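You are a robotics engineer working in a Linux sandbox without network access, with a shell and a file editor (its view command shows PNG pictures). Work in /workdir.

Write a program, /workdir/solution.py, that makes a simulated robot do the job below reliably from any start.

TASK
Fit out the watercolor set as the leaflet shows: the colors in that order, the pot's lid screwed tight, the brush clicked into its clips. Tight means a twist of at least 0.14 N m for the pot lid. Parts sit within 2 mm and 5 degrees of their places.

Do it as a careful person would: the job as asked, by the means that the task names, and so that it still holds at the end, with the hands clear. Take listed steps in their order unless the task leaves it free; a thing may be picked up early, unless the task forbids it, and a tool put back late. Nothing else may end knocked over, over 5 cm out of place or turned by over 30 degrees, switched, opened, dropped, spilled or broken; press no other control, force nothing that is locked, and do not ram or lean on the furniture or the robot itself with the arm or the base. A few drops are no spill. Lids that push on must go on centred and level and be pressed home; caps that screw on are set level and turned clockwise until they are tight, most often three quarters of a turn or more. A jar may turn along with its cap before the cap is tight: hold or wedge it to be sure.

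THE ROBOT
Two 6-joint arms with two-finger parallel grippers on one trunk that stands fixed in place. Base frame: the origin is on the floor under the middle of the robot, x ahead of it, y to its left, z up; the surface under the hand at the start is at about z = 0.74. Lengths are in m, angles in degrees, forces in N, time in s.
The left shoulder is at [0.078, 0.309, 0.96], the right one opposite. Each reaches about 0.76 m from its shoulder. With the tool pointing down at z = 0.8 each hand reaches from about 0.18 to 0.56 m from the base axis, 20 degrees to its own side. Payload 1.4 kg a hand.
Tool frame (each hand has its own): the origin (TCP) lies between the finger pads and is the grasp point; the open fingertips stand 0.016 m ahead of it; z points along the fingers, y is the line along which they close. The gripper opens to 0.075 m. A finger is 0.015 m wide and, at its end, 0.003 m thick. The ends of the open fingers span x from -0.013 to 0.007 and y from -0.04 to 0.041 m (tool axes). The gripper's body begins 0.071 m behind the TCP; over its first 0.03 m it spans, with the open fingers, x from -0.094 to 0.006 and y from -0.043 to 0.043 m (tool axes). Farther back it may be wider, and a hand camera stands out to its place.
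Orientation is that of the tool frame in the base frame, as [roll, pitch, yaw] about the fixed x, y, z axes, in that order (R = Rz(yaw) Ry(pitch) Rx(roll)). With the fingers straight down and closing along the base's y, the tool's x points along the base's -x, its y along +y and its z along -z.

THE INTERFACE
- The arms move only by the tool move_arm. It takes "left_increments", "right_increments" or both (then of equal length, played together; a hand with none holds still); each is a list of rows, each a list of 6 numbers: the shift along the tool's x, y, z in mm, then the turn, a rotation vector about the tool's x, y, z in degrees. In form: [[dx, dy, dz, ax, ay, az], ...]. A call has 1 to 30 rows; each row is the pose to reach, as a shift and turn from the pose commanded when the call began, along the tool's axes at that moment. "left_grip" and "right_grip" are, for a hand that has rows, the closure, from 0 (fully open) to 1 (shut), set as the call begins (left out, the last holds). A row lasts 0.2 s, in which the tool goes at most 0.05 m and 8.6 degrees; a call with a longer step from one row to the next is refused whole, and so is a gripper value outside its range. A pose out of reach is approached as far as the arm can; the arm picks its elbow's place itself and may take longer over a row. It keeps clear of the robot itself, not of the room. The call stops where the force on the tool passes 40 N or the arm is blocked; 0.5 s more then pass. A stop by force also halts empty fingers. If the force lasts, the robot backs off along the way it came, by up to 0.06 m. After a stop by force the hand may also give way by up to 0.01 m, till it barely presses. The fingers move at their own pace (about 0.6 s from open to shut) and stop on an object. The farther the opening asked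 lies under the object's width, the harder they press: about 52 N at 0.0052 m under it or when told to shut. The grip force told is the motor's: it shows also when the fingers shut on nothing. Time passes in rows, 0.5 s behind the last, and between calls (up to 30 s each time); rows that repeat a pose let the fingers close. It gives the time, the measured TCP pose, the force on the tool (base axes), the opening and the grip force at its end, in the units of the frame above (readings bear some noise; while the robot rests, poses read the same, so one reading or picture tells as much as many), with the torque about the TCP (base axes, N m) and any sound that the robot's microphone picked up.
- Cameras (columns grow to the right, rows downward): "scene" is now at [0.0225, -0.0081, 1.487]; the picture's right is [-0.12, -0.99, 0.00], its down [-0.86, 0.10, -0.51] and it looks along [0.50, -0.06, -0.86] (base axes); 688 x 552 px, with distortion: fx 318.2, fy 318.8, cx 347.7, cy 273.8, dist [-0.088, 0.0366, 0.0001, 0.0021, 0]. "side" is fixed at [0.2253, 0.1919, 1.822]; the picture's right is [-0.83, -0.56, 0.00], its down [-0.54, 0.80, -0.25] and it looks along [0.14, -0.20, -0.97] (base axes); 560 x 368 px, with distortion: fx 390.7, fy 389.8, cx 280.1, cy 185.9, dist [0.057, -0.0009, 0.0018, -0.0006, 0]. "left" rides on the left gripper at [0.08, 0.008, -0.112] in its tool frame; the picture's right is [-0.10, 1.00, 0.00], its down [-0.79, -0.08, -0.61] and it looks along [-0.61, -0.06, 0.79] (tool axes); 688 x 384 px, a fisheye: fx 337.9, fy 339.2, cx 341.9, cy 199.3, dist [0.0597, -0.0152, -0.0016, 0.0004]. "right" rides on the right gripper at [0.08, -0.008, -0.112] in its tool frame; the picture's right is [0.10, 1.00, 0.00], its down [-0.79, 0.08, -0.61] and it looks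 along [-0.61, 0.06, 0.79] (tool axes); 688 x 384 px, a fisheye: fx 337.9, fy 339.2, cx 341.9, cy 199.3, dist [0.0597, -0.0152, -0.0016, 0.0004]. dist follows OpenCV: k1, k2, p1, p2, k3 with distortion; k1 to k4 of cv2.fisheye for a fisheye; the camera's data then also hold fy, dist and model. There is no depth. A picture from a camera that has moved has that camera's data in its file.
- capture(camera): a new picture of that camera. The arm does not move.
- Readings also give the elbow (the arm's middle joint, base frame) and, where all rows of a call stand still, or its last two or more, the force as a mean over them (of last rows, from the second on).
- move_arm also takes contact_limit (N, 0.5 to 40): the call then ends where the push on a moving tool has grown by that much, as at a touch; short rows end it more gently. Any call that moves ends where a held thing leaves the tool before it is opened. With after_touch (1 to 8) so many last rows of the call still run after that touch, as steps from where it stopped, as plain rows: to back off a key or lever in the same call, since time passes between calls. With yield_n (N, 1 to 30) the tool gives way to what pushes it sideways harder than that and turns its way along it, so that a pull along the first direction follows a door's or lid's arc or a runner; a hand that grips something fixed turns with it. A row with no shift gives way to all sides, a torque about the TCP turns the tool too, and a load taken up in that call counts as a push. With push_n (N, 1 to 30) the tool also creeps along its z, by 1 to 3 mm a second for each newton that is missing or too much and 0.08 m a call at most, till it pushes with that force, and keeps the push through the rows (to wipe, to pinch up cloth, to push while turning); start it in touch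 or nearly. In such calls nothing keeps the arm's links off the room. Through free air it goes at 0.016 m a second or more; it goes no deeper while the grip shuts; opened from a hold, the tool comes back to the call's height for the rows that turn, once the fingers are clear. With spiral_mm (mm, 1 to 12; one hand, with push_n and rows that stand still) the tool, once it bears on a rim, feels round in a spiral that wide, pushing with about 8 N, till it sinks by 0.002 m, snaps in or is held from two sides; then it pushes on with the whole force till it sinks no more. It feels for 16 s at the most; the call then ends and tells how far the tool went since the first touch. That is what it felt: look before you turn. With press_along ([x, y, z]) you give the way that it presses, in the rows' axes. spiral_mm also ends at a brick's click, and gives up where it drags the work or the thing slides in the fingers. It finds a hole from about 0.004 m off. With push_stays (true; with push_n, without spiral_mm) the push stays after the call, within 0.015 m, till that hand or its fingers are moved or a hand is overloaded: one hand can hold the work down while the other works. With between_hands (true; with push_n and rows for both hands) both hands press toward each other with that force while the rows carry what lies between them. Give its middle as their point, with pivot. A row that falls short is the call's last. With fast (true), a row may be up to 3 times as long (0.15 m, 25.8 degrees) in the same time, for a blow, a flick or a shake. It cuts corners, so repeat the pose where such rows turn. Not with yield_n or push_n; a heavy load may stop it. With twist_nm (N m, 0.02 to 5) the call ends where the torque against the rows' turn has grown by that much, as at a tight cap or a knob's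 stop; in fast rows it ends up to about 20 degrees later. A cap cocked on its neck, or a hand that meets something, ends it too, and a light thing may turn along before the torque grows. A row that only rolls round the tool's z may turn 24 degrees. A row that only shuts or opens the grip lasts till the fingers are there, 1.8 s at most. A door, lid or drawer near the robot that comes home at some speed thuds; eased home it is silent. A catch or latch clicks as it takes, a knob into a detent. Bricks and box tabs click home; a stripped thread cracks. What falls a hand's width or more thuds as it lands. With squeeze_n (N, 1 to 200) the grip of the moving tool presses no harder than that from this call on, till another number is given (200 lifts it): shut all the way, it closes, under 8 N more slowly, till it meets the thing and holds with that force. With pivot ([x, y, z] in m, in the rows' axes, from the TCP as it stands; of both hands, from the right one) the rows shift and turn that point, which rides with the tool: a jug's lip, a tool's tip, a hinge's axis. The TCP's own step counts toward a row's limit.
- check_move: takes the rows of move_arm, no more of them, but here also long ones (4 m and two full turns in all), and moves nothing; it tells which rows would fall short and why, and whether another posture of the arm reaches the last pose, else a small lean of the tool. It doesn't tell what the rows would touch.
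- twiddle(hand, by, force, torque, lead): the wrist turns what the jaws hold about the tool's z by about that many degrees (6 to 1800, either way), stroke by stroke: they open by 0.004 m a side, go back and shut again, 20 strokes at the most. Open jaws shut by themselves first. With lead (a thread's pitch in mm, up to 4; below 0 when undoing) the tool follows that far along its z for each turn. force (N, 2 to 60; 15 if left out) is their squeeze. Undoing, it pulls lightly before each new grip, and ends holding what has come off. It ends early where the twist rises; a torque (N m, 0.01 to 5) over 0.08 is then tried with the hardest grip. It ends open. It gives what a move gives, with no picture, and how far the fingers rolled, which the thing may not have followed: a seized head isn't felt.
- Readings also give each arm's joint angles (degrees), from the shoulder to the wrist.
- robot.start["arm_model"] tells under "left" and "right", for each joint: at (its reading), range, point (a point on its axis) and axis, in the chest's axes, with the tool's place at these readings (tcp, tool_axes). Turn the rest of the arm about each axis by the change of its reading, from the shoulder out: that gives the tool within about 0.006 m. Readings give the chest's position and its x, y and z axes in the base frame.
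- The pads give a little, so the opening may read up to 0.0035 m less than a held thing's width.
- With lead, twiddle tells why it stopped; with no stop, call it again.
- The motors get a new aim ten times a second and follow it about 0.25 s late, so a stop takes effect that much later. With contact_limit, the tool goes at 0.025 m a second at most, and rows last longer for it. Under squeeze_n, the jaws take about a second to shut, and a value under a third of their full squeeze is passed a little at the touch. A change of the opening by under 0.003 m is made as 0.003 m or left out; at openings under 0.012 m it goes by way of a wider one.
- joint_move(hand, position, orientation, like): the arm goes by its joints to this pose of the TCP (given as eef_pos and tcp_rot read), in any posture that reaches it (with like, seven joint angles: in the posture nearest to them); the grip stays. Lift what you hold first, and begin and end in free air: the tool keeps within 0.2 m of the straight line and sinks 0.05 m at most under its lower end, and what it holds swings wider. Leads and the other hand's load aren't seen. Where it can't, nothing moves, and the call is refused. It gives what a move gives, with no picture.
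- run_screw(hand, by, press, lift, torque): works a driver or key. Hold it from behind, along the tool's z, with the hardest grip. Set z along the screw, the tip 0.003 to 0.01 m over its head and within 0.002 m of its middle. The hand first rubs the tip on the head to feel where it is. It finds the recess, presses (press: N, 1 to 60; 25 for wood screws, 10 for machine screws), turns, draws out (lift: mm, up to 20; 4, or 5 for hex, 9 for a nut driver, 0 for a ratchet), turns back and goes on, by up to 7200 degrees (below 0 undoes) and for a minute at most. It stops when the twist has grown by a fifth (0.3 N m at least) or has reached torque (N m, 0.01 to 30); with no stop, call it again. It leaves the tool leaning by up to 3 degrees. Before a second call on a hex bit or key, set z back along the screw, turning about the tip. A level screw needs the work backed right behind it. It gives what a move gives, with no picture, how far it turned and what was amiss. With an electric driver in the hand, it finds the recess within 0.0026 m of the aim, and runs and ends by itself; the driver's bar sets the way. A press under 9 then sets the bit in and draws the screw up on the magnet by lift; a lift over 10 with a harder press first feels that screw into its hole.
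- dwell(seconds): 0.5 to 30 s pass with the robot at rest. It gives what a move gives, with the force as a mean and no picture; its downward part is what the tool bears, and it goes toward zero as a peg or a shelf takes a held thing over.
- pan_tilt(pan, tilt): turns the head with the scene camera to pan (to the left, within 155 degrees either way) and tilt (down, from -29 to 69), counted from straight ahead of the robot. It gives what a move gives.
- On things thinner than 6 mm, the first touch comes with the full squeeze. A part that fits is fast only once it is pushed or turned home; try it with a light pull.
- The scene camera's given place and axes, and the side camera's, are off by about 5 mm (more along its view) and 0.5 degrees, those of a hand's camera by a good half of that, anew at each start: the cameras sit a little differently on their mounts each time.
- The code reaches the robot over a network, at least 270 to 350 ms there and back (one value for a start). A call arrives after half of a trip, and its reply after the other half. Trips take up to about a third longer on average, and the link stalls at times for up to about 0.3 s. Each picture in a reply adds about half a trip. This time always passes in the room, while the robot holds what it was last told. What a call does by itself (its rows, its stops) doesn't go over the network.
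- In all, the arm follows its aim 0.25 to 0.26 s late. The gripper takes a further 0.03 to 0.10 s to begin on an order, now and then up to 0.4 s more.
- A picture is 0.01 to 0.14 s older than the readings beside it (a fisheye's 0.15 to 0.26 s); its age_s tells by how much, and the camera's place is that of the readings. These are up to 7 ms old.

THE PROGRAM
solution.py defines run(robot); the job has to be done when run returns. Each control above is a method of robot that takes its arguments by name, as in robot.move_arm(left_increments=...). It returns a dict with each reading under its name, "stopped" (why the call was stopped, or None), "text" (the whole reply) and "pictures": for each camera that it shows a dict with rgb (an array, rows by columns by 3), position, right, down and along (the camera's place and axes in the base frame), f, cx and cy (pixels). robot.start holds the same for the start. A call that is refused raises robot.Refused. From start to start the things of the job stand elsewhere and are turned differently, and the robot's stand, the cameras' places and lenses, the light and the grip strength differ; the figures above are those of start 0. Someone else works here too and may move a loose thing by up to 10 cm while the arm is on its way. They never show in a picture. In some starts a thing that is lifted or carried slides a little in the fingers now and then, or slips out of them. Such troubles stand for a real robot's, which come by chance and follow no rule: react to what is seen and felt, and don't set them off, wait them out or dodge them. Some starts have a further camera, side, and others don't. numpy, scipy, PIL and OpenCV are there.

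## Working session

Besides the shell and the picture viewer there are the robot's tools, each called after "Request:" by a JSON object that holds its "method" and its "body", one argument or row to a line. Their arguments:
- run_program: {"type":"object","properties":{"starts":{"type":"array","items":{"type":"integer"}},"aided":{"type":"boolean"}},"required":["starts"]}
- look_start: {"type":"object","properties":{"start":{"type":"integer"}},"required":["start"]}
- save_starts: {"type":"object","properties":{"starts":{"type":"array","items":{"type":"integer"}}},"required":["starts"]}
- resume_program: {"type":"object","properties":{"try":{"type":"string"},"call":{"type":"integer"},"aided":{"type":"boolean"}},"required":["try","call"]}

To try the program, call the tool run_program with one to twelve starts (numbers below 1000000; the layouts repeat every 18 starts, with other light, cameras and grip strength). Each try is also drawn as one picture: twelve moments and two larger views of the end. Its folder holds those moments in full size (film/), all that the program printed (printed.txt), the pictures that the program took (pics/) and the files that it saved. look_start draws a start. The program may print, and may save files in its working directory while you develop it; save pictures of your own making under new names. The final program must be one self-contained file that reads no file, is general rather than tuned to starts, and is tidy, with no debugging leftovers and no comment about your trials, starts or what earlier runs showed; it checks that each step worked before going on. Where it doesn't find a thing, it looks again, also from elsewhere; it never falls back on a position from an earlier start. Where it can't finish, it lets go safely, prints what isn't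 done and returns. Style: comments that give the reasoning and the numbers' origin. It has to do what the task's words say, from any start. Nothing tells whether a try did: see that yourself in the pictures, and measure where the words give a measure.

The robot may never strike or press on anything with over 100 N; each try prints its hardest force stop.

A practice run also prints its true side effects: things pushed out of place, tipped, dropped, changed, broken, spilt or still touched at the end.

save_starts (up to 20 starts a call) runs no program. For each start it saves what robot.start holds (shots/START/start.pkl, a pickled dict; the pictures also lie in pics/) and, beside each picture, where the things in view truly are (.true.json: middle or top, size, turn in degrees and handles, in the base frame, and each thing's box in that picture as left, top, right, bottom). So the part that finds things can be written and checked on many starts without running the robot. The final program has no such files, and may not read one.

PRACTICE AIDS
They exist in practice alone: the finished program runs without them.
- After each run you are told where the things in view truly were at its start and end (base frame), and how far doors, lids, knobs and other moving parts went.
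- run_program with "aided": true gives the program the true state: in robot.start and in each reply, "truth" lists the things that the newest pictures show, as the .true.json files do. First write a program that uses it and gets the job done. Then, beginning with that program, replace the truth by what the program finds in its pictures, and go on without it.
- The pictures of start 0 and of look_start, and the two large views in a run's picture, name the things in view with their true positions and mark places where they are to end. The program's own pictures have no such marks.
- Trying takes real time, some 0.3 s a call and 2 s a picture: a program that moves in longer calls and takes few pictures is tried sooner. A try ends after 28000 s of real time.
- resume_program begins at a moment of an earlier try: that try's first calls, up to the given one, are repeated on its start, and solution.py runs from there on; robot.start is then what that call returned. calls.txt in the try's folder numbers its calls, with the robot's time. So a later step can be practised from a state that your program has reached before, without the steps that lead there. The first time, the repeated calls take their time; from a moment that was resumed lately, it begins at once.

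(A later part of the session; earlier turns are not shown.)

```bash
cd /workdir; cat src/p3_models.py src/p3b_grasps.py src/p4_find.py
```

```text
# ----------------------------------------------------------------------------
# The things of the job and the gripper, as measured in the hand cameras' pictures (mm)
# ----------------------------------------------------------------------------

POCKETS = ((-37.8, 43.9), (-37.8, -16.1))
POT_RECESS, DISH_RECESS = (66.0, 43.9), (66.0, -20.0)
CELLS = (-37.4, -12.5, 12.5, 37.4)
CLIPS = ((-28.0, -64.0), (36.0, -64.0))
BLOCK_TOP, BLOCK_FLOOR, RACK_FLOOR = 16.5, 12.3, 8.3


def block_shape():
    clips = [box((x - 4, x + 4), (y - 8.3, y + 8.3), (BLOCK_TOP, 29.5)) for x, y in CLIPS]
    shape = Shape(box((-105, 105), (-80, 80), (0, BLOCK_TOP)), *clips)
    shape.screens = clips
    shape.sweep([(-9, 1.5), (0, 1.5), (0, BLOCK_TOP), (-9, BLOCK_TOP)], "^^", (105, 80), step=4)
    hollow = np.array([(9, BLOCK_TOP), (0, BLOCK_TOP), (0, BLOCK_FLOOR), (-9, BLOCK_FLOOR)])
    for centre in POCKETS:
        shape.sweep(hollow, "^v", (53.7, 19.75), centre, step=4)
    shape.sweep(hollow + (19.8, 0), "^v", None, POT_RECESS, step=4)
    return shape.sweep(hollow + (21.9, 0), "^v", None, DISH_RECESS, step=4)


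def rack_shape():
    shape = Shape(box((-53, 53), (-19, 19), (0, 13)))
    shape.sweep([(-5, 0.4), (0, 0.4), (0, 12.9), (-3, 12.9)], "^^", (52.6, 18.8), step=3)
    for x in CELLS:
        shape.sweep([(4, 12.9), (0, 12.9), (0, RACK_FLOOR), (-8, RACK_FLOOR)], "^v", (10.65, 15.9), (x, 0), step=3)
    return shape


# The edges are bevelled, so they show about 0.5 mm inside the solids.
BLOCK, RACK = block_shape(), rack_shape()
CAKE = Shape(box((-9.5, 9.5), (-15, 15), (0, 14))).sweep(
    [(-5, 0.5), (0, 0.5), (0, 8), (-0.66, 13.3), (-8, 13.3)], "^v^", (9.45, 14.85), step=2)
CAKE_CORE = box((-4, 4), (-15, 15), (0, 14))        # what is in the way of fingers that go between cakes
POT = Shape(drum((19, 0), (19, 46))).sweep(
    [(0, 0), (17.6, 0), (19.05, 2), (19.05, 35), (17.5, 36), (17.5, 45.8), (14.25, 45.8), (14.25, 4)], "~~..^^")
LID = Shape(drum((21.5, 0), (21.5, 13))).sweep([(10, 0.5), (21.5, 0.5), (21.2, 12.4), (0, 12.4)], "^^")
DISH = Shape(drum((21, 0), (24, 19))).sweep(
    [(10, 0.7), (20.5, 0.7), (22.6, 13.7), (24, 18.1), (22.25, 18.1), (18.1, 3.1), (0, 3.1)], "^.^^v")
# The brush's z runs along it, from the middle of the handle toward the bristles.
BRUSH = Shape(drum((5, -50), (5, 50), (3.5, 80), (1, 89))).sweep(
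    [(0, -50.3), (3, -50.3), (5, -47), (5, 50), (3.4, 69), (3.6, 74), (0.5, 89), (0, 89)], "~~vv..", step=1.8)

# A finger's sections in the hand's frame: z, x of its back, thickness. Its front is at x = 7.
FINGER = np.array([(15.85, -4.2, 2.75), (0, -18.1, 5.6), (-10.84, -24.6, 7.5), (-25, -34, 13.4), (-62, -80, 26)])


def finger_solids(side):
    def section(z, back, thickness):
        return [(x, side * y, z) for x in (7, back) for y in (0, thickness)]

    return [Solid(np.array(section(*a) + section(*b)) * MM) for a, b in zip(FINGER[[0, 2]], FINGER[[2, 4]])]


FINGER_SOLIDS = {side: finger_solids(side) for side in (-1, 1)}


def finger_shape(opening):
    """The outlines of both fingers near their tips, as the hand's camera sees them."""
    shape = Shape()
    for side in (-1, 1):
        z, back, thickness = FINGER[:4].T
        lines = [np.c_[0 * z + 7, side * (opening / MM / 2 + thickness), z]]
        if opening > 0.05:
            lines.append(np.c_[back, 0 * z + side * opening / MM / 2, z])
        for line in lines:
            for a, b in zip(line, line[1:]):
                points = a + np.linspace(0.12, 0.88, 8)[:, None] * (b - a)
                shape.edge(points * MM, unit(b - a), [UP, UP], [-UP, -UP], 1)
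        tip = np.tile((7, side * (opening / MM / 2 + 0.7), z[0]), (3, 1))
        shape.edge(tip * MM, (0, 1, 0), [UP, UP], [-UP, -UP], 1)
    return shape
class Grasp:
    """A way to hold a part: the hand's pose in the part's frame, the width between the pads, how far
    the fingers open to each side, and how much less it is liked than the best."""

    def __init__(self, hand, width, slack, cost):
        self.hand, self.width, self.slack, self.cost = hand, width * MM, slack * MM, cost


def pinches(top, face, width, bite, slack=7, cost=0.0):
    """Grasps that close along the y of the frame `face` and reach bite under the point top of the part
    (mm), with the hand leaning about that y by any angle at which it clears a flat table."""
    x, z = grid(np.arange(-30, 7.1, 0.5), np.arange(-16, 15.9, 0.45)).T
    pad = np.c_[x, 0 * x, z][x >= np.interp(-z, -FINGER[:, 0], FINGER[:, 1])]
    grasps = []
    for lean in (-42, -30, -20, -10, 0, 8, 16, 24, 30, 36, 41, 45, 49, 52):
        R = ry(-lean) @ DOWN
        points = apply(R, pad)
        lowest = points[:, 2].min()
        middle = points[points[:, 2] < lowest + min(bite, 10), 0].mean()
        hand = shift(np.array(top) * MM) @ face @ shift(-middle * MM, 0, (-bite - lowest) * MM) @ R
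        grasps.append(Grasp(hand, width, slack, cost))
    return grasps


# The bites leave the fingertips about level with the rim of the hollow that the part goes into.
# Cakes in a rack are 6 mm apart, so fingers that go between them bite less and hardly open.
CAKE_GRASPS = (pinches((0, 0, 14), rz(0), 30, 8.5) + pinches((0, 0, 14), rz(90), 19, 6.5, slack=1, cost=2.5)
               + [grasp for top, face, width in (((9.5, 0, 7), ry(90), 30), ((-9.5, 0, 7), ry(-90), 30),
                                                 ((0, 15, 7), rz(90) @ ry(90), 19), ((0, -15, 7), rz(90) @ ry(-90), 19),
                                                 ((0, 0, 0), ry(180), 30))
                  for grasp in pinches(top, face, width, 11, cost=4)])
# A rack is taken across its width, or from inside its end cells.
RACK_GRASPS = ([grasp for x in (0, -20, 20, -40, 40) for grasp in pinches((x, 0, 13), rz(0), 38, 8, cost=abs(x) / 15)]
               + pinches((0, 0, 13), rz(90), 53.4, 4.8, slack=3, cost=3))
POT_GRASPS = (pinches((0, 0, 46), rz(0), 38, 26, slack=9) + pinches((0, 0, 0), ry(180), 38, 26, cost=2)
              + [grasp for side in (-1, 1) for grasp in pinches((19 * side, 0, 25), ry(90 * side), 38, 26, cost=1)])
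LID_GRASPS = pinches((0, 0, 13), rz(0), 43, 10)
DISH_GRASPS = pinches((0, 0, 19), rz(0), 48, 11)
# The brush is taken between its rests, which is also between the clips.
BRUSH_GRASPS = [grasp for side in (-1, 1) for grasp in pinches((5 * side, 0, 5), ry(90 * side), 10, 8.5)]
# ----------------------------------------------------------------------------
# Finding things
# ----------------------------------------------------------------------------

def best_poses(poses, scores, count, apart=8 * MM):
    """The best few poses that differ from one another."""
    chosen = []
    for i in np.argsort(-scores)[:400]:
        if all(np.linalg.norm(to_twist(inv(T) @ poses[i]) * [1, 1, 1, 0.02, 0.02, 0.02]) > apart for T in chosen):
            chosen.append(poses[i])
        if len(chosen) == count:
            break
    return chosen


def lying_flat(T, slide_mm=30, spin_deg=30):
    """A prior for a thing that lies flat at the height of T."""
    return T, np.diag(sigmas((slide_mm, slide_mm, 0.3), (0.1, 0.1, spin_deg)) ** -2.0)


def block_in_scene(picture):
    """The block's pose from the head's picture, or None: a light wooden rectangle on the green table."""
    cell = 5 * MM
    xs, ys = np.arange(0.12, 0.9, cell), np.arange(-0.5, 0.5, cell)
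    plan = tones(sample(picture.smooth, picture.project(grid(xs, ys, [TABLE + BLOCK_TOP * MM])))).reshape(len(xs), -1, 3)
    plan = plan - np.median(plan[plan[..., 0] < np.percentile(plan[..., 0], 25)], 0)
    wood = ((plan[..., 0] > 0.2) & (plan[..., 1] > 0)) * (1 + np.clip(plan[..., 2], -0.6, 0.6))
    offsets = grid(np.arange(-32, 33) * cell, np.arange(-32, 33) * cell, [0])
    yaws, maps = np.arange(0, 180, 5), []
    for yaw in yaws:
        beyond = (np.abs(apply(rz(-yaw), offsets)[:, :2]) - (0.105, 0.08)).max(1).reshape(65, 65)
        ring = (beyond > 0) & (beyond < 0.02)
        maps.append(cv2.filter2D(wood, -1, (beyond <= 0) / (beyond <= 0).sum() - ring / ring.sum()))
    best, fits = np.max(maps, 0), []
    for _ in range(3):
        i, j = np.unravel_index(best.argmax(), best.shape)
        rough = shift(xs[i], ys[j], TABLE) @ rz(yaws[np.argmax(np.array(maps)[:, i, j])])
        best[max(i - 16, 0):i + 16, max(j - 16, 0):j + 16] = -1
        for T in (rough, rough @ rz(180)):
            fits.append(Fit(BLOCK, T, [picture], lying_flat(T), (4, 3, 2, 2), wobble=sigmas(0.01, 0.01)))
    fit = max(fits, key=lambda f: f.support)
    return fit if fit.support > 0.2 else None


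def block_in_view(picture, T, doubt):
    """Fits the block, thought to be at T, in a hand's picture whose direction is off by up to doubt degrees."""
    turns = rad(grid(*(np.arange(-doubt, doubt + 0.1, step) for step in (1, 1, 2))))
    poses = picture.T @ np.array([from_twist(np.r_[0, 0, 0, v]) for v in turns]) @ inv(picture.T) @ T
    fits = [Fit(BLOCK, guess, [picture], loosely(guess, 20, 4), (10, 7, 5, 3, 2, 2), wobble=sigmas(0.01, 0.01))
            for guess in best_poses(poses, likeness(BLOCK, poses, picture, blur=3, stride=3), 3)]
    return max(fits, key=lambda f: f.support)


def lens_from_fingers(lens, views):
    """The camera's pose in the hand's frame, from (picture, opening) pairs that show empty fingers."""
    poses = shifts(grid(*[np.arange(-6, 6.1, 1.0) * MM] * 3))
    pictures = [copy(picture) for picture, _ in views]
    for picture in pictures:
        picture.T, picture.robot, picture.open_view = lens, [], 1 - picture.border.astype(np.float32)
    shapes = [finger_shape(opening) for _, opening in views]
    T = poses[np.argmax(sum(likeness(s, poses, p, blur=1.5, stride=1) for s, p in zip(shapes, pictures)))]
    start, information = np.eye(4), np.diag(sigmas(2.5, 0.2) ** -2.0)
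    for shape, picture in zip(shapes, pictures):
        fit = Fit(shape, T, [picture], (start, information), (3, 2, 2), wobble=sigmas(0.1, 0.01))
        T = start = fit.T
        information = inv(fit.spread)
    return inv(T) @ lens
```

```bash
cd /workdir; cat src/p4b_parts.py src/p5_kin.py src/p6_arm.py
```

```text
# ----------------------------------------------------------------------------
# The loose parts
# ----------------------------------------------------------------------------

# Tones over those of the table's green, as the hand cameras show them.
WARM = {"yellow": (0.38, 1.5, -0.05), "orange": (0.84, 0.8, -0.15), "red": (1.42, -0.12, -0.38), "pink": (0.87, -0.51, 0.2)}
COOL = {"purple": (0.62, -0.93, -0.15), "blue": (-0.27, -0.84, -0.33), "green": (-0.57, 0.46, -0.5), "brown": (0.62, 0.25, -0.5)}
GREY, BLACK, PALE_BLUE = (0.19, -0.14, 0.0), (0.2, -0.18, -0.75), (0.01, -0.22, 0.0)
TEAL, BOARD, BEECH = (-0.5, -0.11, -0.5), (0.44, 0.13, -0.05), (0.35, 0.17, 0.28)


def tone_match(found, tone):
    """1 where the tones found are those asked for, falling to 0. Strong colours vary more, and
    shadows darken more than gloss brightens."""
    tone = np.asarray(tone)
    width = np.hypot(0.075, 0.25 * np.linalg.norm(tone[..., :2] - GREY[:2], axis=-1))
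    red, yellow, light = np.moveaxis(found - tone, -1, 0)
    return np.exp(-0.5 * ((red ** 2 + yellow ** 2) / width ** 2 + (light / np.where(light < 0, 0.7, 0.45)) ** 2))


def coat(tone, r, z, half=None):
    """Spots of a tone round a wall at the height z, or over a face there if r is negative (mm)."""
    points, out = Shape.ring(r if half else abs(r), half, 7)
    normals = out if r >= 0 else 0 * out + UP * (1 if z > 0 else -1)
    return np.hstack([(points + UP * z) * MM, normals, np.tile(tone, (len(points), 1))])


def leaning(*tilts):
    return np.array([rz(way) @ rx(tilt) @ rz(-way) for tilt in tilts for way in range(0, 360, 45)])


def spun(poses, step, turn_deg=360):
    """The poses, turned about the vertical in steps."""
    return (rz(np.arange(0, turn_deg, step))[:, None] @ poses).reshape(-1, 4, 4)


class Part:
    """A loose thing. T is its pose, or None while it isn't known. paint lists spots with their normals
    and tones, its own colour first. lying lists the ways it may lie, each as poses and their odds."""

    def __init__(self, name, shape, paint, lying, grasps, spin_deg):
        self.name, self.shape, self.paint, self.lying = name, shape, np.vstack(paint), lying
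        self.grasps, self.symmetries = grasps, rz(np.arange(0, 360, spin_deg))
        self.corners = np.vstack([solid.corners for solid in shape.solids])
        self.middle = (self.corners.min(0) + self.corners.max(0)) / 2
        self.radius = np.linalg.norm(self.corners - self.middle, axis=1).max()
        self.T = None
        self.pictures = []          # those that show it where it is now
        self.seat = None            # its pose in the block's frame, once it is in its place

    @property
    def centre(self):
        return apply(self.T, self.middle)

    def colouring(self, poses, picture):
        """For each of many poses, how well the picture has the part's colours where they belong."""
        seen = inv(picture.T) @ poses
        points, normals, tone = self.paint[:, :3], self.paint[:, 3:6], self.paint[:, 6:]
        facing = np.clip((unit(inv(seen)[:, None, :3, 3] - points) * normals).sum(-1), 0, 1)
        pixels = picture.pixels(apply(seen, points))
        facing = facing * picture.shows(pixels) * sample(picture.open_view, pixels)
        match, own = tone_match(picture.tones_at(pixels), tone), (tone == tone[0]).all(1)
        return np.sqrt(np.prod([(weight * match).sum(-1) / (weight.sum(-1) + 0.3) for weight in (facing, facing * own)], 0))

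    def fit(self, T, pictures, prior=None, **options):
        """A Fit, with its merit by edges and colours: about 0.6 and more if the part is there."""
        fit = Fit(self.shape, T, pictures, prior or loosely(T, 10, 20), **options)
        colours = [self.colouring(fit.T[None], picture)[0] for picture in pictures]
        fit.pictures, fit.merit = pictures, np.sqrt(fit.support * np.mean(colours))
        fit.last_merit = np.sqrt(fit.hits[-1][0] / (fit.hits[-1][1] + 3) * colours[-1])
        return fit

    def search(self, spot, pictures, ground):
        """The best fit of the part as it may lie near a spot. For each way of lying, the poses that
        score best are shaken up, less each round, and the best of all is fitted."""
        levels = np.unique(ground.under(spot + grid(*[(-self.radius, 0, self.radius)] * 2, [0]), 0).round(3))
        spot = np.r_[spot[:2], levels.mean() + 8 * MM]
        pictures = sorted(pictures, key=lambda picture: -picture.worth(spot[None])[0])[:5]
        size = np.maximum(np.ptp(self.corners, axis=0) / 6, 3 * MM)
        chance, best = np.random.default_rng(0), None
        for poses, odds in self.lying:
            if best is not None and best.merit > 0.8 * odds:
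                break
            poses = poses @ shift(-self.middle)
            poses = shifts(spot * (1, 1, 0) - apply(poses, self.corners)[..., 2].min(1)[:, None] * UP) @ poses
            poses = (shifts(levels[:, None] * UP)[:, None] @ poses).reshape(-1, 4, 4)
            for scale in (1, 0.7, 0.45, 0.25):
                tries = np.resize(poses, (max(400, 3 * len(poses)), 4, 4))
                shakes = chance.normal(size=(len(tries), 6)) * np.r_[size, rad([4, 4, 4])] * scale
                poses = np.concatenate([poses, tries @ about(self.middle, from_twist(shakes))])
                scores = sum(self.colouring(poses, picture) + 2 * likeness(self.shape, poses, picture, 1.5, 3)
                             for picture in pictures[:3])
                poses = poses[np.argsort(-scores)[:25]]
            fit = self.fit(poses[0], pictures, radii=(5, 4, 3, 2, 2), wobble=sigmas(1.5, 0.3))
            fit.merit *= odds
            best = fit if best is None or fit.merit > best.merit else best
        return best


def make_parts():
    flat = np.eye(4)[None]
    parts = [Part("rack", RACK, [coat(GREY, r, 12, (52, 18)) for r in (-2, -12)],
                  [(spun(flat, 10, 180), 1), (spun(leaning(13), 10, 180), 1)], RACK_GRASPS, 180) for _ in range(2)]
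    for name, tone in {**WARM, **COOL}.items():
        half = (9.2, 14.6)
        paint = [coat(tone, -3, 13.3, half), coat(tone, -7, 13.3, half), coat(tone, 0, 10.8, half),
                 coat(GREY, 0, 4, half), coat(GREY, -4, 0, half)]
        lying = [(spun(flat, 12, 180), 1), (spun(leaning(17), 15, 180), 1), (spun(leaning(33), 15, 180), 1),
                 (spun(ry(90), 12), 1), (spun(rx(90), 12), 0.9), (spun(rx(180), 12, 180), 0.85)]
        parts.append(Part(name + " cake", CAKE, paint, lying, CAKE_GRASPS, 180))
    paint = [coat(PALE_BLUE, r, z) for r, z in ((19, 6), (19, 18), (19, 30), (-15, 45), (-8, 45), (-12, 0))]
    parts.append(Part("pot", POT, paint, [(flat, 1), (spun(rx(90), 10), 1), (leaning(15), 1), (rx([180]), 0.8)],
                      POT_GRASPS, 10))
    paint = [coat(BLACK, r, z) for r, z in ((21.5, 6), (-18, 12), (-8, 12), (-18, 0))]
    parts.append(Part("lid", LID, paint, [(flat, 1), (leaning(15), 1)], LID_GRASPS, 10))
    paint = [coat(GREY, r, z) for r, z in ((22, 9), (-20, 16), (-8, 10))]
    parts.append(Part("dish", DISH, paint, [(flat, 1), (leaning(15), 1)], DISH_GRASPS, 10))
    paint = [coat(TEAL, 4, z) for z in range(-45, 46, 10)] + [coat(GREY, 3, z) for z in (55, 63)]
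    parts.append(Part("brush", BRUSH, paint, [(spun(rx(90), 5), 1)], BRUSH_GRASPS, 10))
    return parts


def table_green(pictures):
    """The table's tones in one camera's pictures: the greenest large share of what they show."""
    spots = grid(np.arange(0.25, 0.65, 0.01), np.arange(-0.4, 0.4, 0.01), [TABLE])
    found = np.vstack([tones(sample(p.smooth, p.project(spots[p.worth(spots) > 0.3]))) for p in pictures])
    return np.median(found[found[:, 0] < np.percentile(found[:, 0], 30)], 0)


def plan_view(pictures, level):
    """The tones of the terrain's cells, from the pictures that show each best; NaN where none does."""
    spots = grid(Terrain.XS, Terrain.YS, [level])
    total, weights = np.zeros((len(spots), 3)), np.zeros(len(spots))
    for picture in pictures:
        near = np.flatnonzero(np.linalg.norm(spots - picture.T[:3, 3], axis=1) < 0.5)
        weight = picture.worth(spots[near]) ** 4
        total[near] += weight[:, None] * picture.tones_at(picture.project(spots[near]))
        weights[near] += weight
    return (total / np.where(weights > 0.15 ** 4, weights, np.nan)[:, None]).reshape(len(Terrain.XS), -1, 3)


def peaks(image, width, count):
    """The spots on the table where an image over the terrain's cells, blurred by width, is strongest."""
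    image = cv2.GaussianBlur(np.nan_to_num(image).astype(np.float32), (0, 0), width / Terrain.CELL)
    i, j = np.nonzero((image == cv2.dilate(image, np.ones((13, 13), np.uint8))) & (image > 0.03))
    best = np.argsort(-image[i, j])[:count]
    return np.c_[Terrain.XS[i[best]], Terrain.YS[j[best]], 0 * best + TABLE]


def opened(mask, size):
    """The mask without whatever is narrower than size."""
    cells = int(size / Terrain.CELL) | 1
    return cv2.morphologyEx(mask.astype(np.uint8), cv2.MORPH_OPEN, cv2.getStructuringElement(cv2.MORPH_ELLIPSE, (cells, cells)))


def table_top(plan):
    """The cells of the table's top, which is convex."""
    green = opened(tone_match(plan * (1, 1, 0.3), np.zeros(3)) > 0.7, 24 * MM)
    _, patches, stats, _ = cv2.connectedComponentsWithStats(green)
    large = np.isin(patches, 1 + np.flatnonzero(stats[1:, cv2.CC_STAT_AREA] * Terrain.CELL ** 2 > 0.005))
    return cv2.fillConvexPoly(np.zeros_like(green), cv2.convexHull(cv2.findNonZero(large.astype(np.uint8))), 1) > 0


def boards_in(plan, free):
    """The brown boards, 8 mm thick, that lie on the free cells."""
    brown = opened(free & (tone_match(plan * (1, 1, 0.3), BOARD) > 0.5), 26 * MM)
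    count, patches, stats, _ = cv2.connectedComponentsWithStats(brown)
    boards = []
    for k in 1 + np.flatnonzero(stats[1:, cv2.CC_STAT_AREA] * Terrain.CELL ** 2 > 0.012):
        (j, i), size, angle = cv2.minAreaRect(cv2.findNonZero((patches == k).astype(np.uint8)))
        T = shift(Terrain.XS[0] + i * Terrain.CELL, Terrain.YS[0] + j * Terrain.CELL, TABLE) @ rz(-angle)
        y, x = (np.array(size) + 1.5) * Terrain.CELL / MM / 2
        boards.append((T, [box((-x, x), (-y, y), (0, 8))]))
    return boards


def locate(parts, pictures, ground, free):
    """Looks for the parts on the free cells, first where their colours show, then at anything unexplained."""
    plan = np.where(free[..., None], plan_view(pictures, TABLE + 0.017), np.nan)
    bare = np.max([tone_match(plan * (1, 1, 0.6), tone) for tone in (np.zeros(3), BOARD, BEECH)], 0)
    for last_resort in (False, True):
        for part in parts:
            if part.T is not None:
                continue
            signs = 1 - bare if last_resort else tone_match(plan, part.paint[0, 6:]) * (1 - bare)
            best = None
            for spot in peaks(signs, min(part.radius / 3, 10 * MM), 6):
                fit = part.search(spot, pictures, ground)
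                best = fit if best is None or fit.merit > best.merit else best
                if best.merit > 0.53:
                    break
            if best is not None and best.merit > 0.45:
                part.T, part.pictures = best.T, best.pictures
                bare[Terrain().add(part.T, part.shape.solids).grown_by(8 * MM) > TABLE + MM] = 1
# ----------------------------------------------------------------------------
# Kinematics: a turning base, three parallel hinges, a wrist yaw and a roll
# ----------------------------------------------------------------------------

class Kinematics:
    """The arm as its motors reckon it. Angles are radians; arrays of poses or angles are fine."""

    MIDDLE = rad([0, 0, 90, 0, 90, 0])      # upper arm upright, forearm and tool straight ahead

    def __init__(self, model, chest):
        moving = [0, 1, 3, 4, 5, 6]         # the third joint of the readings is a dummy
        at = rad(np.array(model["at"])[moving])
        self.low, self.high = rad(np.array(model["range"])[moving]).T
        points, axes = np.array(model["point"])[moving] + chest, unit(np.array(model["axis"])[moving])
        # Carry the joints to the middle posture, where the links' measures can be read off.
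        T = np.eye(4)
        for i in range(6):
            point, axis = points[i].copy(), axes[i].copy()
            points[i], axes[i] = apply(T, point), T[:3, :3] @ axis
            T = T @ about(point, from_twist(np.r_[0, 0, 0, axis * (self.MIDDLE[i] - at[i])]))
        tcp = apply(T, np.array(model["tcp"]) + chest)
        self.sign = np.sign([axes[0, 2], axes[1, 1], axes[2, 1], axes[3, 1], axes[4, 2], axes[5, 0]])
        self.foot = np.array([points[0, 0], points[1:5, 1].mean(), points[1, 2]])
        self.shoulder = points[1, 0] - points[0, 0]
        self.upper = points[2, 2] - points[1, 2]
        self.fore = (points[3] - points[2]) * [1, 0, 1]
        self.wrist = points[4, 0] - points[3, 0]
        self.tool = shift(tcp[0] - points[4, 0], 0, tcp[2] - points[5, 2]) @ ry(90)

    def frames(self, q):
        """The frames of the six joints, then of the tool."""
        a = np.moveaxis((np.asarray(q) - self.MIDDLE) * self.sign, -1, 0)
        links = (self.foot, (self.shoulder, 0, 0), (0, 0, self.upper), self.fore, (self.wrist, 0, 0), (0, 0, 0))
        T, out = np.eye(4), []
        for link, axis, angle in zip(links, (2, 1, 1, 1, 2, 0), a):
            T = T @ shift(link) @ turn(axis, angle)
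            out.append(T)
        return out + [T @ self.tool]

    def forward(self, q):
        return self.frames(q)[-1]

    def jacobian(self, q):
        F = self.frames(q)
        axes = np.array([T[:3, axis] for T, axis in zip(F, (2, 1, 1, 1, 2, 0))]) * self.sign[:, None]
        levers = F[-1][:3, 3] - np.array([T[:3, 3] for T in F[:6]])
        return np.vstack([np.cross(axes, levers).T, axes.T])

    def inverse(self, T):
        """Joint angles with the elbow up; NaN where the pose is out of reach."""
        W = T @ inv(self.tool)
        w = W[..., :3, 3] - self.foot
        base = np.arctan2(w[..., 1], w[..., 0])
        R = turn(2, -base) @ W
        pitch = np.arctan2(-R[..., 2, 0], R[..., 0, 0])
        yaw = np.arcsin(np.clip(R[..., 1, 0], -1, 1))
        R = turn(2, -yaw) @ turn(1, -pitch) @ R
        roll = np.arctan2(R[..., 2, 1], R[..., 1, 1])
        x = np.hypot(w[..., 0], w[..., 1]) - self.shoulder - self.wrist * np.cos(pitch)
        z = w[..., 2] + self.wrist * np.sin(pitch)
        fore, crank = np.linalg.norm(self.fore), np.arctan2(self.fore[0], self.fore[2])
        cosine = (x * x + z * z - self.upper ** 2 - fore ** 2) / (2 * self.upper * fore)
        bend = np.arccos(np.where(np.abs(cosine) <= 1, cosine, np.nan))
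        lift = np.arctan2(x, z) - np.arctan2(fore * np.sin(bend), self.upper + fore * np.cos(bend))
        elbow = bend - crank
        return np.stack([base, lift, elbow, pitch - lift - elbow, yaw, roll], -1) * self.sign + self.MIDDLE

    def room(self, q):
        """Degrees to the nearest end of a joint. Near the stretched elbow (14 degrees) small steps
        of the tool take great turns of the joints, so the elbow's end is put at 20 degrees."""
        low = np.maximum(self.low, rad([-95, -60, 20, -88, 12, -118]))
        high = np.minimum(self.high, rad([95, 118, 168, 88, 168, 118]))
        return np.nan_to_num(np.degrees(np.minimum(q - low, high - q).min(-1)), nan=-99.0)
# ----------------------------------------------------------------------------
# An arm: where it truly is, and how to get it somewhere in spite of soft joints
# ----------------------------------------------------------------------------

class Arm:
    """Poses given to an arm are true poses of the hand (the frame of its fingers) in the base frame.
    q is what the joints read, aim what they were last told."""

    # Measured on the joints, in degrees: how far they trail their aim through friction, how far the
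    # link trails the motor through play, and how far it bends for each N m of its own weight.
    FRICTION = rad([0.2, 0.85, 0.5, 0.55, 0.55, 0.42])
    PLAY = rad([0.15, 0.03, 0, 0, 0.06, 0.04])
    BENDING = rad([0, 0, 0, 0.5, 0.7, 0])
    # How far off the arm's foot, its joints' zeros and the fingers' seat may be.
    DOUBT = np.r_[sigmas((15, 10, 4), (0.3, 0.4, 1.0)), rad([0.5, 0.4, 0.5, 2.5, 2.5, 2.5]), sigmas((0.6, 0.5, 1.2), 0.15)]
    # Under its own weight the whole arm leans back and the shoulder gives.
    USUAL = np.r_[0, 0, -2 * MM, rad([0, -0.7, 0]), rad([0, 0.7, 0, 0, 0, 0]), -1.4 * MM, 0, -1.8 * MM, 0, 0, 0]

    def __init__(self, robot, name):
        self.robot, self.name, self.side = robot, name, SIDE[name]
        self.kin = Kinematics(robot.start["arm_model"][name], np.array(robot.start["chest position"]))
        # The camera's pose in the hand's frame, as the robot's data give it until the fingers are seen.
        u, _, v = np.linalg.svd([[-0.0977 * self.side, -0.787, -0.6092],
                                 [0.9952, -0.0772 * self.side, -0.0599 * self.side], [0, -0.6121, 0.7907]])
        self.lens = pose(u @ v, (0.08, 0.008 * self.side, -0.1123))
        self.errors = self.USUAL
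        self.way = np.zeros(6)      # the direction in which each joint last moved
        self.q = None
        self.note(robot.start)
        self.aim = self.q
        self.lag = np.array([self.FRICTION, self.FRICTION])     # as last seen, turning back and forth
        self.run = np.zeros(6)      # how far each joint has been driven since it last turned round
        self.green = np.zeros(3)

    # -- where the hand is

    def note(self, reply):
        R = Rotation.from_euler("xyz", reply[self.name + "_tcp_rot"], degrees=True).as_matrix()
        q = self.kin.inverse(pose(R, reply[self.name + "_eef_pos"]))
        if np.isnan(q).any():
            q = rad(np.delete(reply[self.name + "_joint angles"], 2))
        if self.q is not None:
            self.way = np.clip(self.way + (q - self.q) / rad(0.15), -1, 1)
        self.q, self.opening = q, reply[self.name + "_opening"]

    def flex(self, q, way, errors):
        """What the links' true angles have over the readings."""
        frames = self.kin.frames(q)
        weight = apply(frames[-1], (-0.044, 0, -0.1))        # the gripper's kilogram
        torque = np.zeros(np.shape(q))
        for joint, axis in ((3, 1), (4, 2)):
            lever = weight - frames[joint][..., :3, 3] + 0.4 * (frames[4] - frames[joint])[..., :3, 3]
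            torque[..., joint] = (np.cross(lever, -9.81 * UP) * frames[joint][..., :3, axis]).sum(-1)
        return errors[6:12] - self.PLAY * way + self.BENDING * torque * self.kin.sign

    def hand_at(self, q, way=0, errors=None):
        errors = self.errors if errors is None else errors
        foot = about(self.kin.foot, from_twist(errors[:6]))
        return foot @ self.kin.forward(q + self.flex(q, way, errors)) @ from_twist(errors[12:])

    @property
    def hand(self):
        return self.hand_at(self.q, self.way)

    def joints_for(self, hand):
        """The readings at which the hand is at a pose (or at each of many); NaN if out of reach."""
        foot = about(self.kin.foot, from_twist(self.errors[:6]))
        links = self.kin.inverse(inv(foot) @ hand @ inv(from_twist(self.errors[12:])))
        return links - self.flex(links - self.errors[6:12], 0, self.errors)

    def calibrate(self, sightings):
        """Fits the errors to (readings, ways, camera's pose, its covariance) from several postures.
        Returns what is left of each, in standard deviations."""
        q, way, seen, spread = (np.array(column) for column in zip(*sightings))
        whiten = np.linalg.cholesky(inv(2 * spread + np.diag(sigmas(0.45, 0.1) ** 2)))

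        def left_over(x):
            twists = [to_twist(T) for T in inv(seen) @ self.hand_at(q, way, self.USUAL + x * self.DOUBT) @ self.lens]
            return np.einsum("nij,ni->nj", whiten, twists)

        x = least_squares(lambda x: np.r_[left_over(x).ravel(), x], np.zeros(18), loss="soft_l1", f_scale=2).x
        self.errors = self.USUAL + x * self.DOUBT
        return np.sqrt((left_over(x) ** 2).mean(1))

    def look(self):
        """A picture from the hand's camera. It is up to 0.26 s old, so the arm must have come to rest."""
        picture = Picture(self.robot.capture(camera=self.name)["pictures"][self.name])
        picture.T, picture.green = self.hand @ self.lens, self.green
        picture.robot = [(inv(self.lens) @ shift(0, side * self.opening / 2, 0), solid)
                         for side, solids in FINGER_SOLIDS.items() for solid in solids]
        picture.border[292:, 150:540] = 1
        return picture

    # -- moving

    def send(self, aims, opening=None, **options):
        """Plays joint aims as rows. Rows count from the last aim, so that is tracked here."""
        aims = np.array(aims)
        for part in np.array_split(aims, (len(aims) - 1) // 20 + 1):
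            steps = inv(self.kin.forward(self.aim)) @ self.kin.forward(part)
            options[self.name + "_increments"] = [(to_twist(T) / sigmas(1, 1)).tolist() for T in steps]
            if opening is not None:
                options[self.name + "_grip"] = float(np.clip(1 - opening / 0.075, 0, 1))
            reply = self.robot.move_arm(**options)
            self.aim = part[-1]
            self.note(reply)
            self.reply = reply
            if reply["stopped"] or any("out of reach" in key for key in reply):
                note(self.name, "stopped:", reply["stopped"], [key for key in reply if "out of reach" in key])
                self.aim = self.q
                raise Trouble("the arm was stopped")
        return reply

    def rows(self, aims, pace=1.0):
        """Fills a path of joint aims out to rows of at most pace times 35 mm and 7 degrees, which
        start and end gently."""
        corners = np.vstack([self.aim, aims])
        places = np.linspace(0, len(corners) - 1, 12 * len(corners))
        fine = np.stack([np.interp(places, np.arange(len(corners)), column) for column in corners.T], 1)
        T = self.kin.forward(fine)
        steps = np.array([to_twist(step) for step in inv(T[:-1]) @ T[1:]])
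        effort = np.maximum(np.linalg.norm(steps[:, :3], axis=1) / 0.035, np.linalg.norm(steps[:, 3:], axis=1) / rad(7))
        effort = np.r_[0, np.cumsum(np.maximum(effort, 1e-6))] / pace
        count = int(np.ceil(effort[-1] + 1.5))
        speed = np.minimum(1, 0.35 * np.minimum(np.arange(1, count + 1), np.arange(count, 0, -1)))
        speed = speed if speed.sum() >= effort[-1] else np.r_[speed[:count // 2], 1, speed[count // 2:]]
        marks = np.cumsum(speed) / speed.sum() * effort[-1]
        return np.stack([np.interp(marks, effort, column) for column in fine.T], 1)

    def leads(self, path):
        """Aims that bring the joints along a path: each runs ahead by its friction."""
        aims, last, lead = [], self.q, self.aim - self.q
        self.run = np.zeros(6)
        for q in path:
            gap = np.where(np.abs(q - last) > rad(0.07), q - last, 0)
            self.run = np.where(gap * self.run < 0, 0, self.run) + gap
            lead = np.where(gap > 0, self.lag[1], np.where(gap < 0, -self.lag[0], lead))
            last = last + gap
            aims.append(last + lead)
        return np.array(aims)

    def learn(self, trust):
        """Notes, after a move through free air, how far the joints that had a run-up trail their aim."""
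        for row, way in enumerate((-1, 1)):
            trail = np.clip(way * (self.aim - self.q), -self.FRICTION, 2.5 * self.FRICTION)
            self.lag[row] += trust * (way * self.run > rad(0.5)) * (trail - self.lag[row])

    def swing(self, path, pace=1.0, **options):
        """Along a path of joint angles, through free air."""
        path = np.array(path)
        rows = self.rows(np.vstack([path[:-1], self.leads(path)[-1]]), pace)
        self.send(np.vstack([rows, rows[-1]]), **options)
        self.learn(0.35)

    def glide(self, *poses, step=6 * MM, **options):
        """In straight lines through the poses, by about a step to a row."""
        line = [self.hand]
        for target in poses:
            twist = to_twist(inv(line[-1]) @ target)
            count = int(np.hypot(np.linalg.norm(twist[:3]), 0.05 * np.linalg.norm(twist[3:])) / step) + 1
            line += list(line[-1] @ from_twist(np.arange(1, count + 1)[:, None] / count * twist))
        path = self.joints_for(np.array(line[1:]))
        if (self.kin.room(path) < -4).any():
            raise Trouble("out of reach")
        # The path is that of the links, which trail the motors by the play.
        links = np.vstack([self.q - self.PLAY * self.way, path])
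        ways = [self.way]
        for gap in np.diff(links, axis=0):
            ways.append(np.where(np.abs(gap) > rad(0.03), np.sign(gap), ways[-1]))
        aims = self.leads(path + self.PLAY * ways[1:])
        return self.send(np.vstack([aims, aims[-1]]), **options)

    def settle(self, target, way, sideways, lengthways):
        """Comes to a pose from the direction `way`. The joints stick and then jump by half a degree, so a
        miss can't be made up from rest: the hand backs off and comes again, knowing how they trail."""
        for _ in range(4):
            self.glide(shift(way * 0.014) @ target, target, step=5 * MM)
            self.learn(0.9)
            miss = (self.hand - target)[:3, 3]
            note("settle", miss / MM)
            if np.linalg.norm(miss - way * (miss @ way)) < sideways and abs(miss @ way) < lengthways:
                break

    def grip(self, opening, **options):
        return self.send([self.aim], opening, **options)

    def restart(self, q):
        """Goes to a posture by the robot's own joint move, which makes the aim known for certain."""
        T = self.kin.forward(q)
        self.note(self.robot.joint_move(hand=self.name, position=T[:3, 3].tolist(),
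                                        orientation=Rotation.from_matrix(T[:3, :3]).as_euler("xyz", degrees=True).tolist()))
        self.aim = q
```

```bash
cd /workdir; cat src/p7_terrain.py src/p7b_plan.py src/p8_bench.py
```

```text
# ----------------------------------------------------------------------------
# What is in the way
# ----------------------------------------------------------------------------

def hand_points(opening, side):
    """Points on the fingertips, and points on the rest of the gripper and its camera."""
    tips, body = [], []
    for z in (15.85, 13, 10, 6, 2, -3, -9, -16, -25, -37, -50, -62):
        back, thickness = (np.interp(-z, -FINGER[:, 0], FINGER[:, k]) for k in (1, 2))
        half = opening / MM / 2 + np.array([0, thickness])
        across = np.linspace(back, 7, 5 if z > -20 else 7)
        (tips if z > -20 else body).append(grid(across, np.r_[half, -half], [z]))
    body.append(grid(np.linspace(-94, 6, 7), np.linspace(-56, 56, 8), [-71, -101]))
    body.append(grid([-80, -44, -8], [-36, 0, 36], [-135, -170]))
    body.append(np.array([88, 8 * side, -122]) + apply(ry(-37.7), grid(*[[-14, 0, 14]] * 3)))
    body.append(grid([20, 40, 60], [0], [-125]))
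    return np.vstack(tips) * MM, np.vstack(body) * MM


class Terrain:
    """The height of whatever stands on each spot of the table."""

    CELL = 2 * MM
    XS, YS = np.arange(0.0, 1.0, CELL), np.arange(-0.8, 0.8, CELL)

    def __init__(self, heights=None):
        self.heights = np.full((len(self.XS), len(self.YS)), TABLE, np.float32) if heights is None else heights.copy()
        self.grown = {}

    def cells(self, points):
        return (points[..., :2] - (self.XS[0], self.YS[0])) / self.CELL

    def add(self, T, solids):
        for solid in solids:
            corners = apply(T, solid.corners)
            mask = np.zeros(self.heights.shape, np.uint8)
            cv2.fillConvexPoly(mask, cv2.convexHull(np.round(self.cells(corners)[:, ::-1] * 8).astype(np.int32)), 1, shift=3)
            self.heights[mask > 0] = np.maximum(self.heights[mask > 0], corners[:, 2].max())
        self.grown = {}
        return self

    def grown_by(self, margin):
        """The greatest height within margin of each cell."""
        size = 2 * int(round(margin / self.CELL)) + 1
        if size not in self.grown:
            self.grown[size] = cv2.dilate(self.heights, cv2.getStructuringElement(cv2.MORPH_ELLIPSE, (size, size)))
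        return self.grown[size]

    def under(self, points, margin):
        i, j = np.moveaxis(np.round(self.cells(np.nan_to_num(points))).astype(int), -1, 0)
        return self.grown_by(margin)[np.clip(i, 0, len(self.XS) - 1), np.clip(j, 0, len(self.YS) - 1)]

    def clearance(self, poses, points, margin):
        """How high the points, carried by each pose, stay over everything within margin."""
        placed = apply(poses, points)
        return (placed[..., 2] - self.under(placed, margin)).min(-1)


def furnishings(picture):
    """The leaflet, the wall and the shirts: large patches in the head's picture that are neither green
    nor wood. Seen from above and the front, each such patch covers the thing's foot."""
    terrain = Terrain()
    spots = grid(Terrain.XS, Terrain.YS, [TABLE])
    plan = tones(sample(picture.smooth, picture.project(spots))).reshape(len(Terrain.XS), -1, 3)
    plan = plan - np.median(plan[plan[..., 0] < np.percentile(plan[..., 0], 10)], 0)
    yellow = (plan[..., 0] > 0.15) & (plan[..., 1] > 0.5)
    green = cv2.morphologyEx((plan[..., 0] < 0.07).astype(np.uint8), cv2.MORPH_OPEN, np.ones((15, 15), np.uint8))
    _, patches, stats, _ = cv2.connectedComponentsWithStats(green * (plan[..., 2] > -0.9))
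    large = np.isin(patches, 1 + np.flatnonzero(stats[1:, cv2.CC_STAT_AREA] > 0.1 * stats[1:, cv2.CC_STAT_AREA].max()))
    top = cv2.fillConvexPoly(np.zeros_like(green), cv2.convexHull(cv2.findNonZero(large.astype(np.uint8))), 1)
    pale = (plan[..., 0] > 0.08) & (plan[..., 1] < 0.02) & (Terrain.XS[:, None] > 0.55) & (top > 0)
    for mask, height in ((yellow, 0.07), (pale, 0.35)):
        thick = cv2.morphologyEx(mask.astype(np.uint8), cv2.MORPH_OPEN, np.ones((3, 3), np.uint8))
        outlines, _ = cv2.findContours(thick, cv2.RETR_EXTERNAL, cv2.CHAIN_APPROX_SIMPLE)
        filled = cv2.drawContours(np.zeros_like(thick), outlines, -1, 1, -1)
        filled = cv2.morphologyEx(filled, cv2.MORPH_CLOSE, np.ones((9, 9), np.uint8))
        large = cv2.morphologyEx(filled, cv2.MORPH_OPEN, cv2.getStructuringElement(cv2.MORPH_ELLIPSE, (31, 31)))
        terrain.heights[large > 0] = TABLE + height
    return terrain


def clear_of_robot(poses, points):
    """How far the points stay from the robot's own platform, mast and shoulders."""
    x, y, z = np.moveaxis(apply(poses, points), -1, 0)
    return np.min([np.maximum(x - 0.17, z - 0.86), np.hypot(x, y) - 0.09, np.hypot(x - 0.06, np.abs(y) - 0.3) - 0.07], 0).min(-1)


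def route(arm, goal, terrain, load=None, height=12 * MM):
    """A path of joint angles from where the arm is to a pose, lifted as far as it takes to keep
    the hand and its load that height over everything on the way. None if there is none."""
    points = np.vstack([*hand_points(arm.opening, arm.side), *([] if load is None else [load])])
    ends = np.array([arm.hand, goal])
    allowed = np.minimum(terrain.clearance(ends, points, 8 * MM) - MM, height)
    for lift in (0, 0.015, 0.03, 0.05, 0.08, 0.12, 0.17):
        level = ends[:, 2, 3].min() + lift
        over = shifts(np.maximum(level - ends[:, 2, 3], 0)[:, None] * UP) @ ends
        down = arm.joints_for(shifts(np.linspace(1, 0, 4)[:, None] * (over[1] - goal)[:3, 3]) @ goal)
        up = arm.joints_for(shifts(np.linspace(0, 1, 4)[:, None] * (over[0] - ends[0])[:3, 3]) @ ends[0])
        across = up[-1] + np.linspace(0, 1, 40)[:, None] * (down[0] - up[-1])
        if np.isnan(across).any() or arm.kin.room(down).min() < -3:
            continue
        poses = arm.hand_at(across)
        # Close to either end the hand may be as low as it is there.
        away = np.array([np.linalg.norm(apply(poses, points) - apply(T, points), axis=-1).max(-1) for T in over])
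        needed = np.minimum(height, (allowed[:, None] + np.maximum(away - 4 * MM, 0)).min(0))
        if (terrain.clearance(poses, points, 8 * MM) >= needed).all() and clear_of_robot(poses, points).min() > -0.01:
            return np.vstack([up[1:], across[4:-1:5], down])
    return None
def approach(hand):
    """The way in which a hand comes to a part: from above, square to the line on which it closes."""
    return unit(UP - hand[..., :3, 1] * hand[..., 2, 1, None])


def effort(arm, hands, opening, terrain, raised=0.0):
    """How awkward each of many poses of the hand is, with these fingers; infinite if it can't be had.
    The fingertips need to be clear only from the height `raised` on."""
    cost = np.full(len(hands), np.inf)
    able = np.flatnonzero((hands[:, 2, 2] < -0.45) & (np.abs(hands[:, 2, 1]) < 0.65))
    room = np.min([arm.kin.room(arm.joints_for(shifts(approach(hands[able]) * height) @ hands[able]))
                   for height in (0, 0.04)], 0)
    able, room = able[room > 2], room[room > 2]
    hands = hands[able]
    tips, body = hand_points(opening, arm.side)
    lifted = shift(0, 0, raised) @ hands
    free = (terrain.clearance(lifted, tips, 2 * MM) > 0.5 * MM) & (terrain.clearance(hands, body, 4 * MM) > 3 * MM)
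    free &= clear_of_robot(hands, body) > 0.01
    cramped = (terrain.clearance(lifted, tips, 6 * MM) < 0.5 * MM) * 1.0 + (terrain.clearance(hands, body, 14 * MM) < 10 * MM) * 2.0
    # The camera sees the fingertips' surroundings best from steeply above.
    grazing = angle_between(hands[:, :3, :3] @ (arm.lens[:3, 3] - (0, 0, 0.012)), UP)
    awkward = (np.maximum(grazing - 30, 0) / 30) ** 2 + (angle_between(hands[:, :3, 2], -UP) / 45) ** 2 \
        + (hands[:, 2, 1] / 0.3) ** 2 + (np.maximum(15 - room, 0) / 8) ** 2 + cramped
    cost[able[free]] = awkward[free]
    return cost


def efforts(arm, part, grasps, poses, terrain, placing):
    """For each grasp and each pose of the part, the least effort and the symmetry that gives it."""
    costs = []
    for grasp in grasps:
        hands = poses[:, None] @ part.symmetries @ grasp.hand
        opening = grasp.width + 2 * (min(grasp.slack, 4 * MM) if placing else max(grasp.slack, 3 * MM))
        costs.append(effort(arm, hands.reshape(-1, 4, 4), opening, terrain, 2 * MM * placing).reshape(hands.shape[:2]))
    return np.min(costs, 2), np.argmin(costs, 2)


class Transfer:
    """An arm takes a part, which lies at `start` as the grasp sees it, and sets it down at `end`."""

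    def __init__(self, cost, arm, grasp, start, end):
        self.cost, self.arm, self.grasp, self.start, self.end = cost, arm, grasp, start, end


def transfers(arms, part, ends, terrain):
    """The best way, or None, to take the part from where it lies to each of the poses."""
    best = [None] * len(ends)
    for arm in arms:
        taking, turned = efforts(arm, part, part.grasps, part.T[None], terrain, False)
        able = np.flatnonzero(np.isfinite(taking[:, 0]))
        if not len(able):
            continue
        grasps = [part.grasps[i] for i in able]
        placing, turned_end = efforts(arm, part, grasps, ends, terrain, True)
        total = 0.6 * taking[able] + placing + [[grasp.cost] for grasp in grasps]
        for k, i in enumerate(total.argmin(0)):
            if total[i, k] < (best[k].cost if best[k] else np.inf):
                best[k] = Transfer(total[i, k], arm, grasps[i], part.T @ part.symmetries[turned[able[i], 0]],
                                   ends[k] @ part.symmetries[turned_end[i, k]])
    return best
# ----------------------------------------------------------------------------
# The bench: what is known about the scene, and looking at it
# ----------------------------------------------------------------------------

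class Bench:
    def __init__(self, robot):
        self.robot = robot
        self.arms = [Arm(robot, name) for name in SIDE]
        self.block = None
        self.fixed = Terrain()
        self.parts = []
        self.busy = None            # the arm that is out over the table
        self.pictures = []
        self.top = None             # the cells of the table's top

    def terrain(self, without=None):
        terrain = Terrain(self.fixed.heights).add(self.block, BLOCK.solids)
        for part in self.parts:
            if part is not without and part.T is not None:
                terrain.add(part.T, [CAKE_CORE] if part.seat is not None and part.shape is CAKE else part.shape.solids)
        return terrain

    def unexplored(self):
        """The terrain while the loose things aren't known: none is taller than the pot on a board."""
        return Terrain(np.maximum(self.fixed.heights, TABLE + 0.06))

    @staticmethod
    def rest_pose(arm):
        return hand_pose((0.22, 0.5 * arm.side, 0.97), 50 * arm.side)

    def travel(self, arm, goal, terrain, load=None, **options):
        """Brings an arm to a pose, once the other is out of its way."""
        if self.busy not in (None, arm):
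            self.park(self.busy)
        self.busy = arm
        path = route(arm, goal, terrain, load)
        if path is None:
            raise Trouble("no way there")
        arm.swing(path, **options)

    def park(self, arm):
        self.travel(arm, self.rest_pose(arm), self.terrain() if self.parts else self.unexplored())
        arm.restart(arm.q)
        self.busy = None

    @staticmethod
    def airy(arm, poses, terrain):
        """Those of the poses that the arm can take with room to spare, and their joint angles."""
        poses = poses[arm.kin.room(arm.joints_for(poses)) > 6]
        points = np.vstack(hand_points(0.075, arm.side))
        poses = poses[(terrain.clearance(poses, points, 25 * MM) > 15 * MM) & (clear_of_robot(poses, points) > 0.02)]
        return poses, arm.joints_for(poses)

    def viewpoints(self, arm, target, terrain, distances, pitches):
        """Poses from which the target shows clear of the fingers, and their joint angles."""
        yaw, pitch, distance = grid(np.arange(-180, 180, 15), pitches, distances).T
        poses = hand_pose((0, 0, 0), yaw, pitch)
        cameras = poses @ arm.lens
        sight = cameras[:, :3, :3] @ unit(np.array([0, -0.25, 1]))
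        poses[:, :3, 3] = target - distance[:, None] * sight - cameras[:, :3, 3]
        return self.airy(arm, poses, terrain)

    def survey(self, arm, spots, count, terrain, pictures):
        """Adds to the pictures those that best show what they leave unseen of the spots."""
        x, y, z, yaw, pitch = grid(np.arange(0.22, 0.7, 0.045), np.arange(-0.1, 0.5, 0.05) * arm.side, (0.86, 0.92),
                                   np.arange(-150, 151, 30), (-20, 0, 20)).T
        poses, q = self.airy(arm, shifts(np.c_[x, y, z]) @ hand_pose((0, 0, 0), yaw, pitch), terrain)
        sample_view = pictures[-1]
        worth = np.array([sample_view.worth(spots, T @ arm.lens) for T in poses])
        seen, chosen = sum(picture.worth(spots) for picture in pictures), []
        for _ in range(count):
            chosen.append(np.exp(-seen - worth).sum(1).argmin())
            seen = seen + worth[chosen[-1]]
            worth[np.linalg.norm(poses[:, :3, 3] - poses[chosen[-1], :3, 3], axis=1) < 0.04] = 0
        while chosen:
            nearest = min(chosen, key=lambda i: np.abs(q[i] - arm.q).max())
            chosen.remove(nearest)
            self.travel(arm, poses[nearest], terrain)
            pictures.append(arm.look())

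    def calibrate(self, arm):
        """Looks at the block from postures as unlike as can be, to learn where the hand truly is."""
        terrain = self.unexplored()
        poses, q = self.viewpoints(arm, self.block[:3, 3], terrain, (0.21, 0.25, 0.29, 0.33), (-15, 0, 10, 20, 30, 40))
        chosen = [np.abs(q - np.median(q, 0)).sum(1).argmin()]
        while len(chosen) < min(8, len(q)):
            chosen.append(np.linalg.norm((q[:, None] - q[chosen]) * (2, 2, 2, 2, 2, 1), axis=-1).min(1).argmax())
        sightings = []
        for i in chosen[:1] + sorted(chosen[1:], key=lambda i: q[i, 5]):
            self.travel(arm, poses[i], terrain, opening=0.075)
            picture = arm.look()
            if not sightings:
                arm.lens = lens_from_fingers(arm.lens, [(picture, arm.opening)])
            fit = block_in_view(picture, self.block, 8 if len(sightings) < 1 else 4)
            if fit.support > 0.55 and fit.seen > 100:
                seen = inv(picture.T) @ fit.T
                sightings.append((arm.q, arm.way, self.block @ inv(seen), adjoint(seen) @ fit.spread @ adjoint(seen).T))
                left_over = arm.calibrate(sightings)
                picture.T = sightings[-1][2]
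                self.pictures.append(picture)
        return len(sightings) >= 5 and np.sort(left_over)[-2] < 2.5

    def set_up(self):
        for arm in self.arms:
            arm.restart(arm.joints_for(self.rest_pose(arm)))
        self.robot.pan_tilt(pan=0, tilt=58)
        scene = Picture(self.robot.capture(camera="scene")["pictures"]["scene"])
        self.block = block_in_scene(scene).T
        self.fixed = furnishings(scene)

    def explore(self):
        """Calibrates each arm and looks over its side of the table. Then finds the boards and the parts."""
        for arm in self.arms:
            first = len(self.pictures)
            if not self.calibrate(arm):
                raise Trouble("the hand's camera doesn't show the block")
            spots = grid(np.arange(0.2, 0.73, 0.03), np.arange(-0.03, 0.49, 0.03) * arm.side, [TABLE])
            self.survey(arm, spots[self.fixed.under(spots, 0) < TABLE + 0.01], 6, self.unexplored(), self.pictures)
            arm.green[:] = table_green(self.pictures[first:])
        plan = plan_view(self.pictures, TABLE + 8 * MM)
        self.top = table_top(plan) & (self.fixed.heights < TABLE + 0.01)
        for T, solids in boards_in(plan, self.top & (Terrain().add(self.block, BLOCK.solids).grown_by(8 * MM) < TABLE + MM)):
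            self.fixed.add(T, solids)
        self.parts = make_parts()
        locate(self.parts, self.pictures, self.terrain(), self.top)
```

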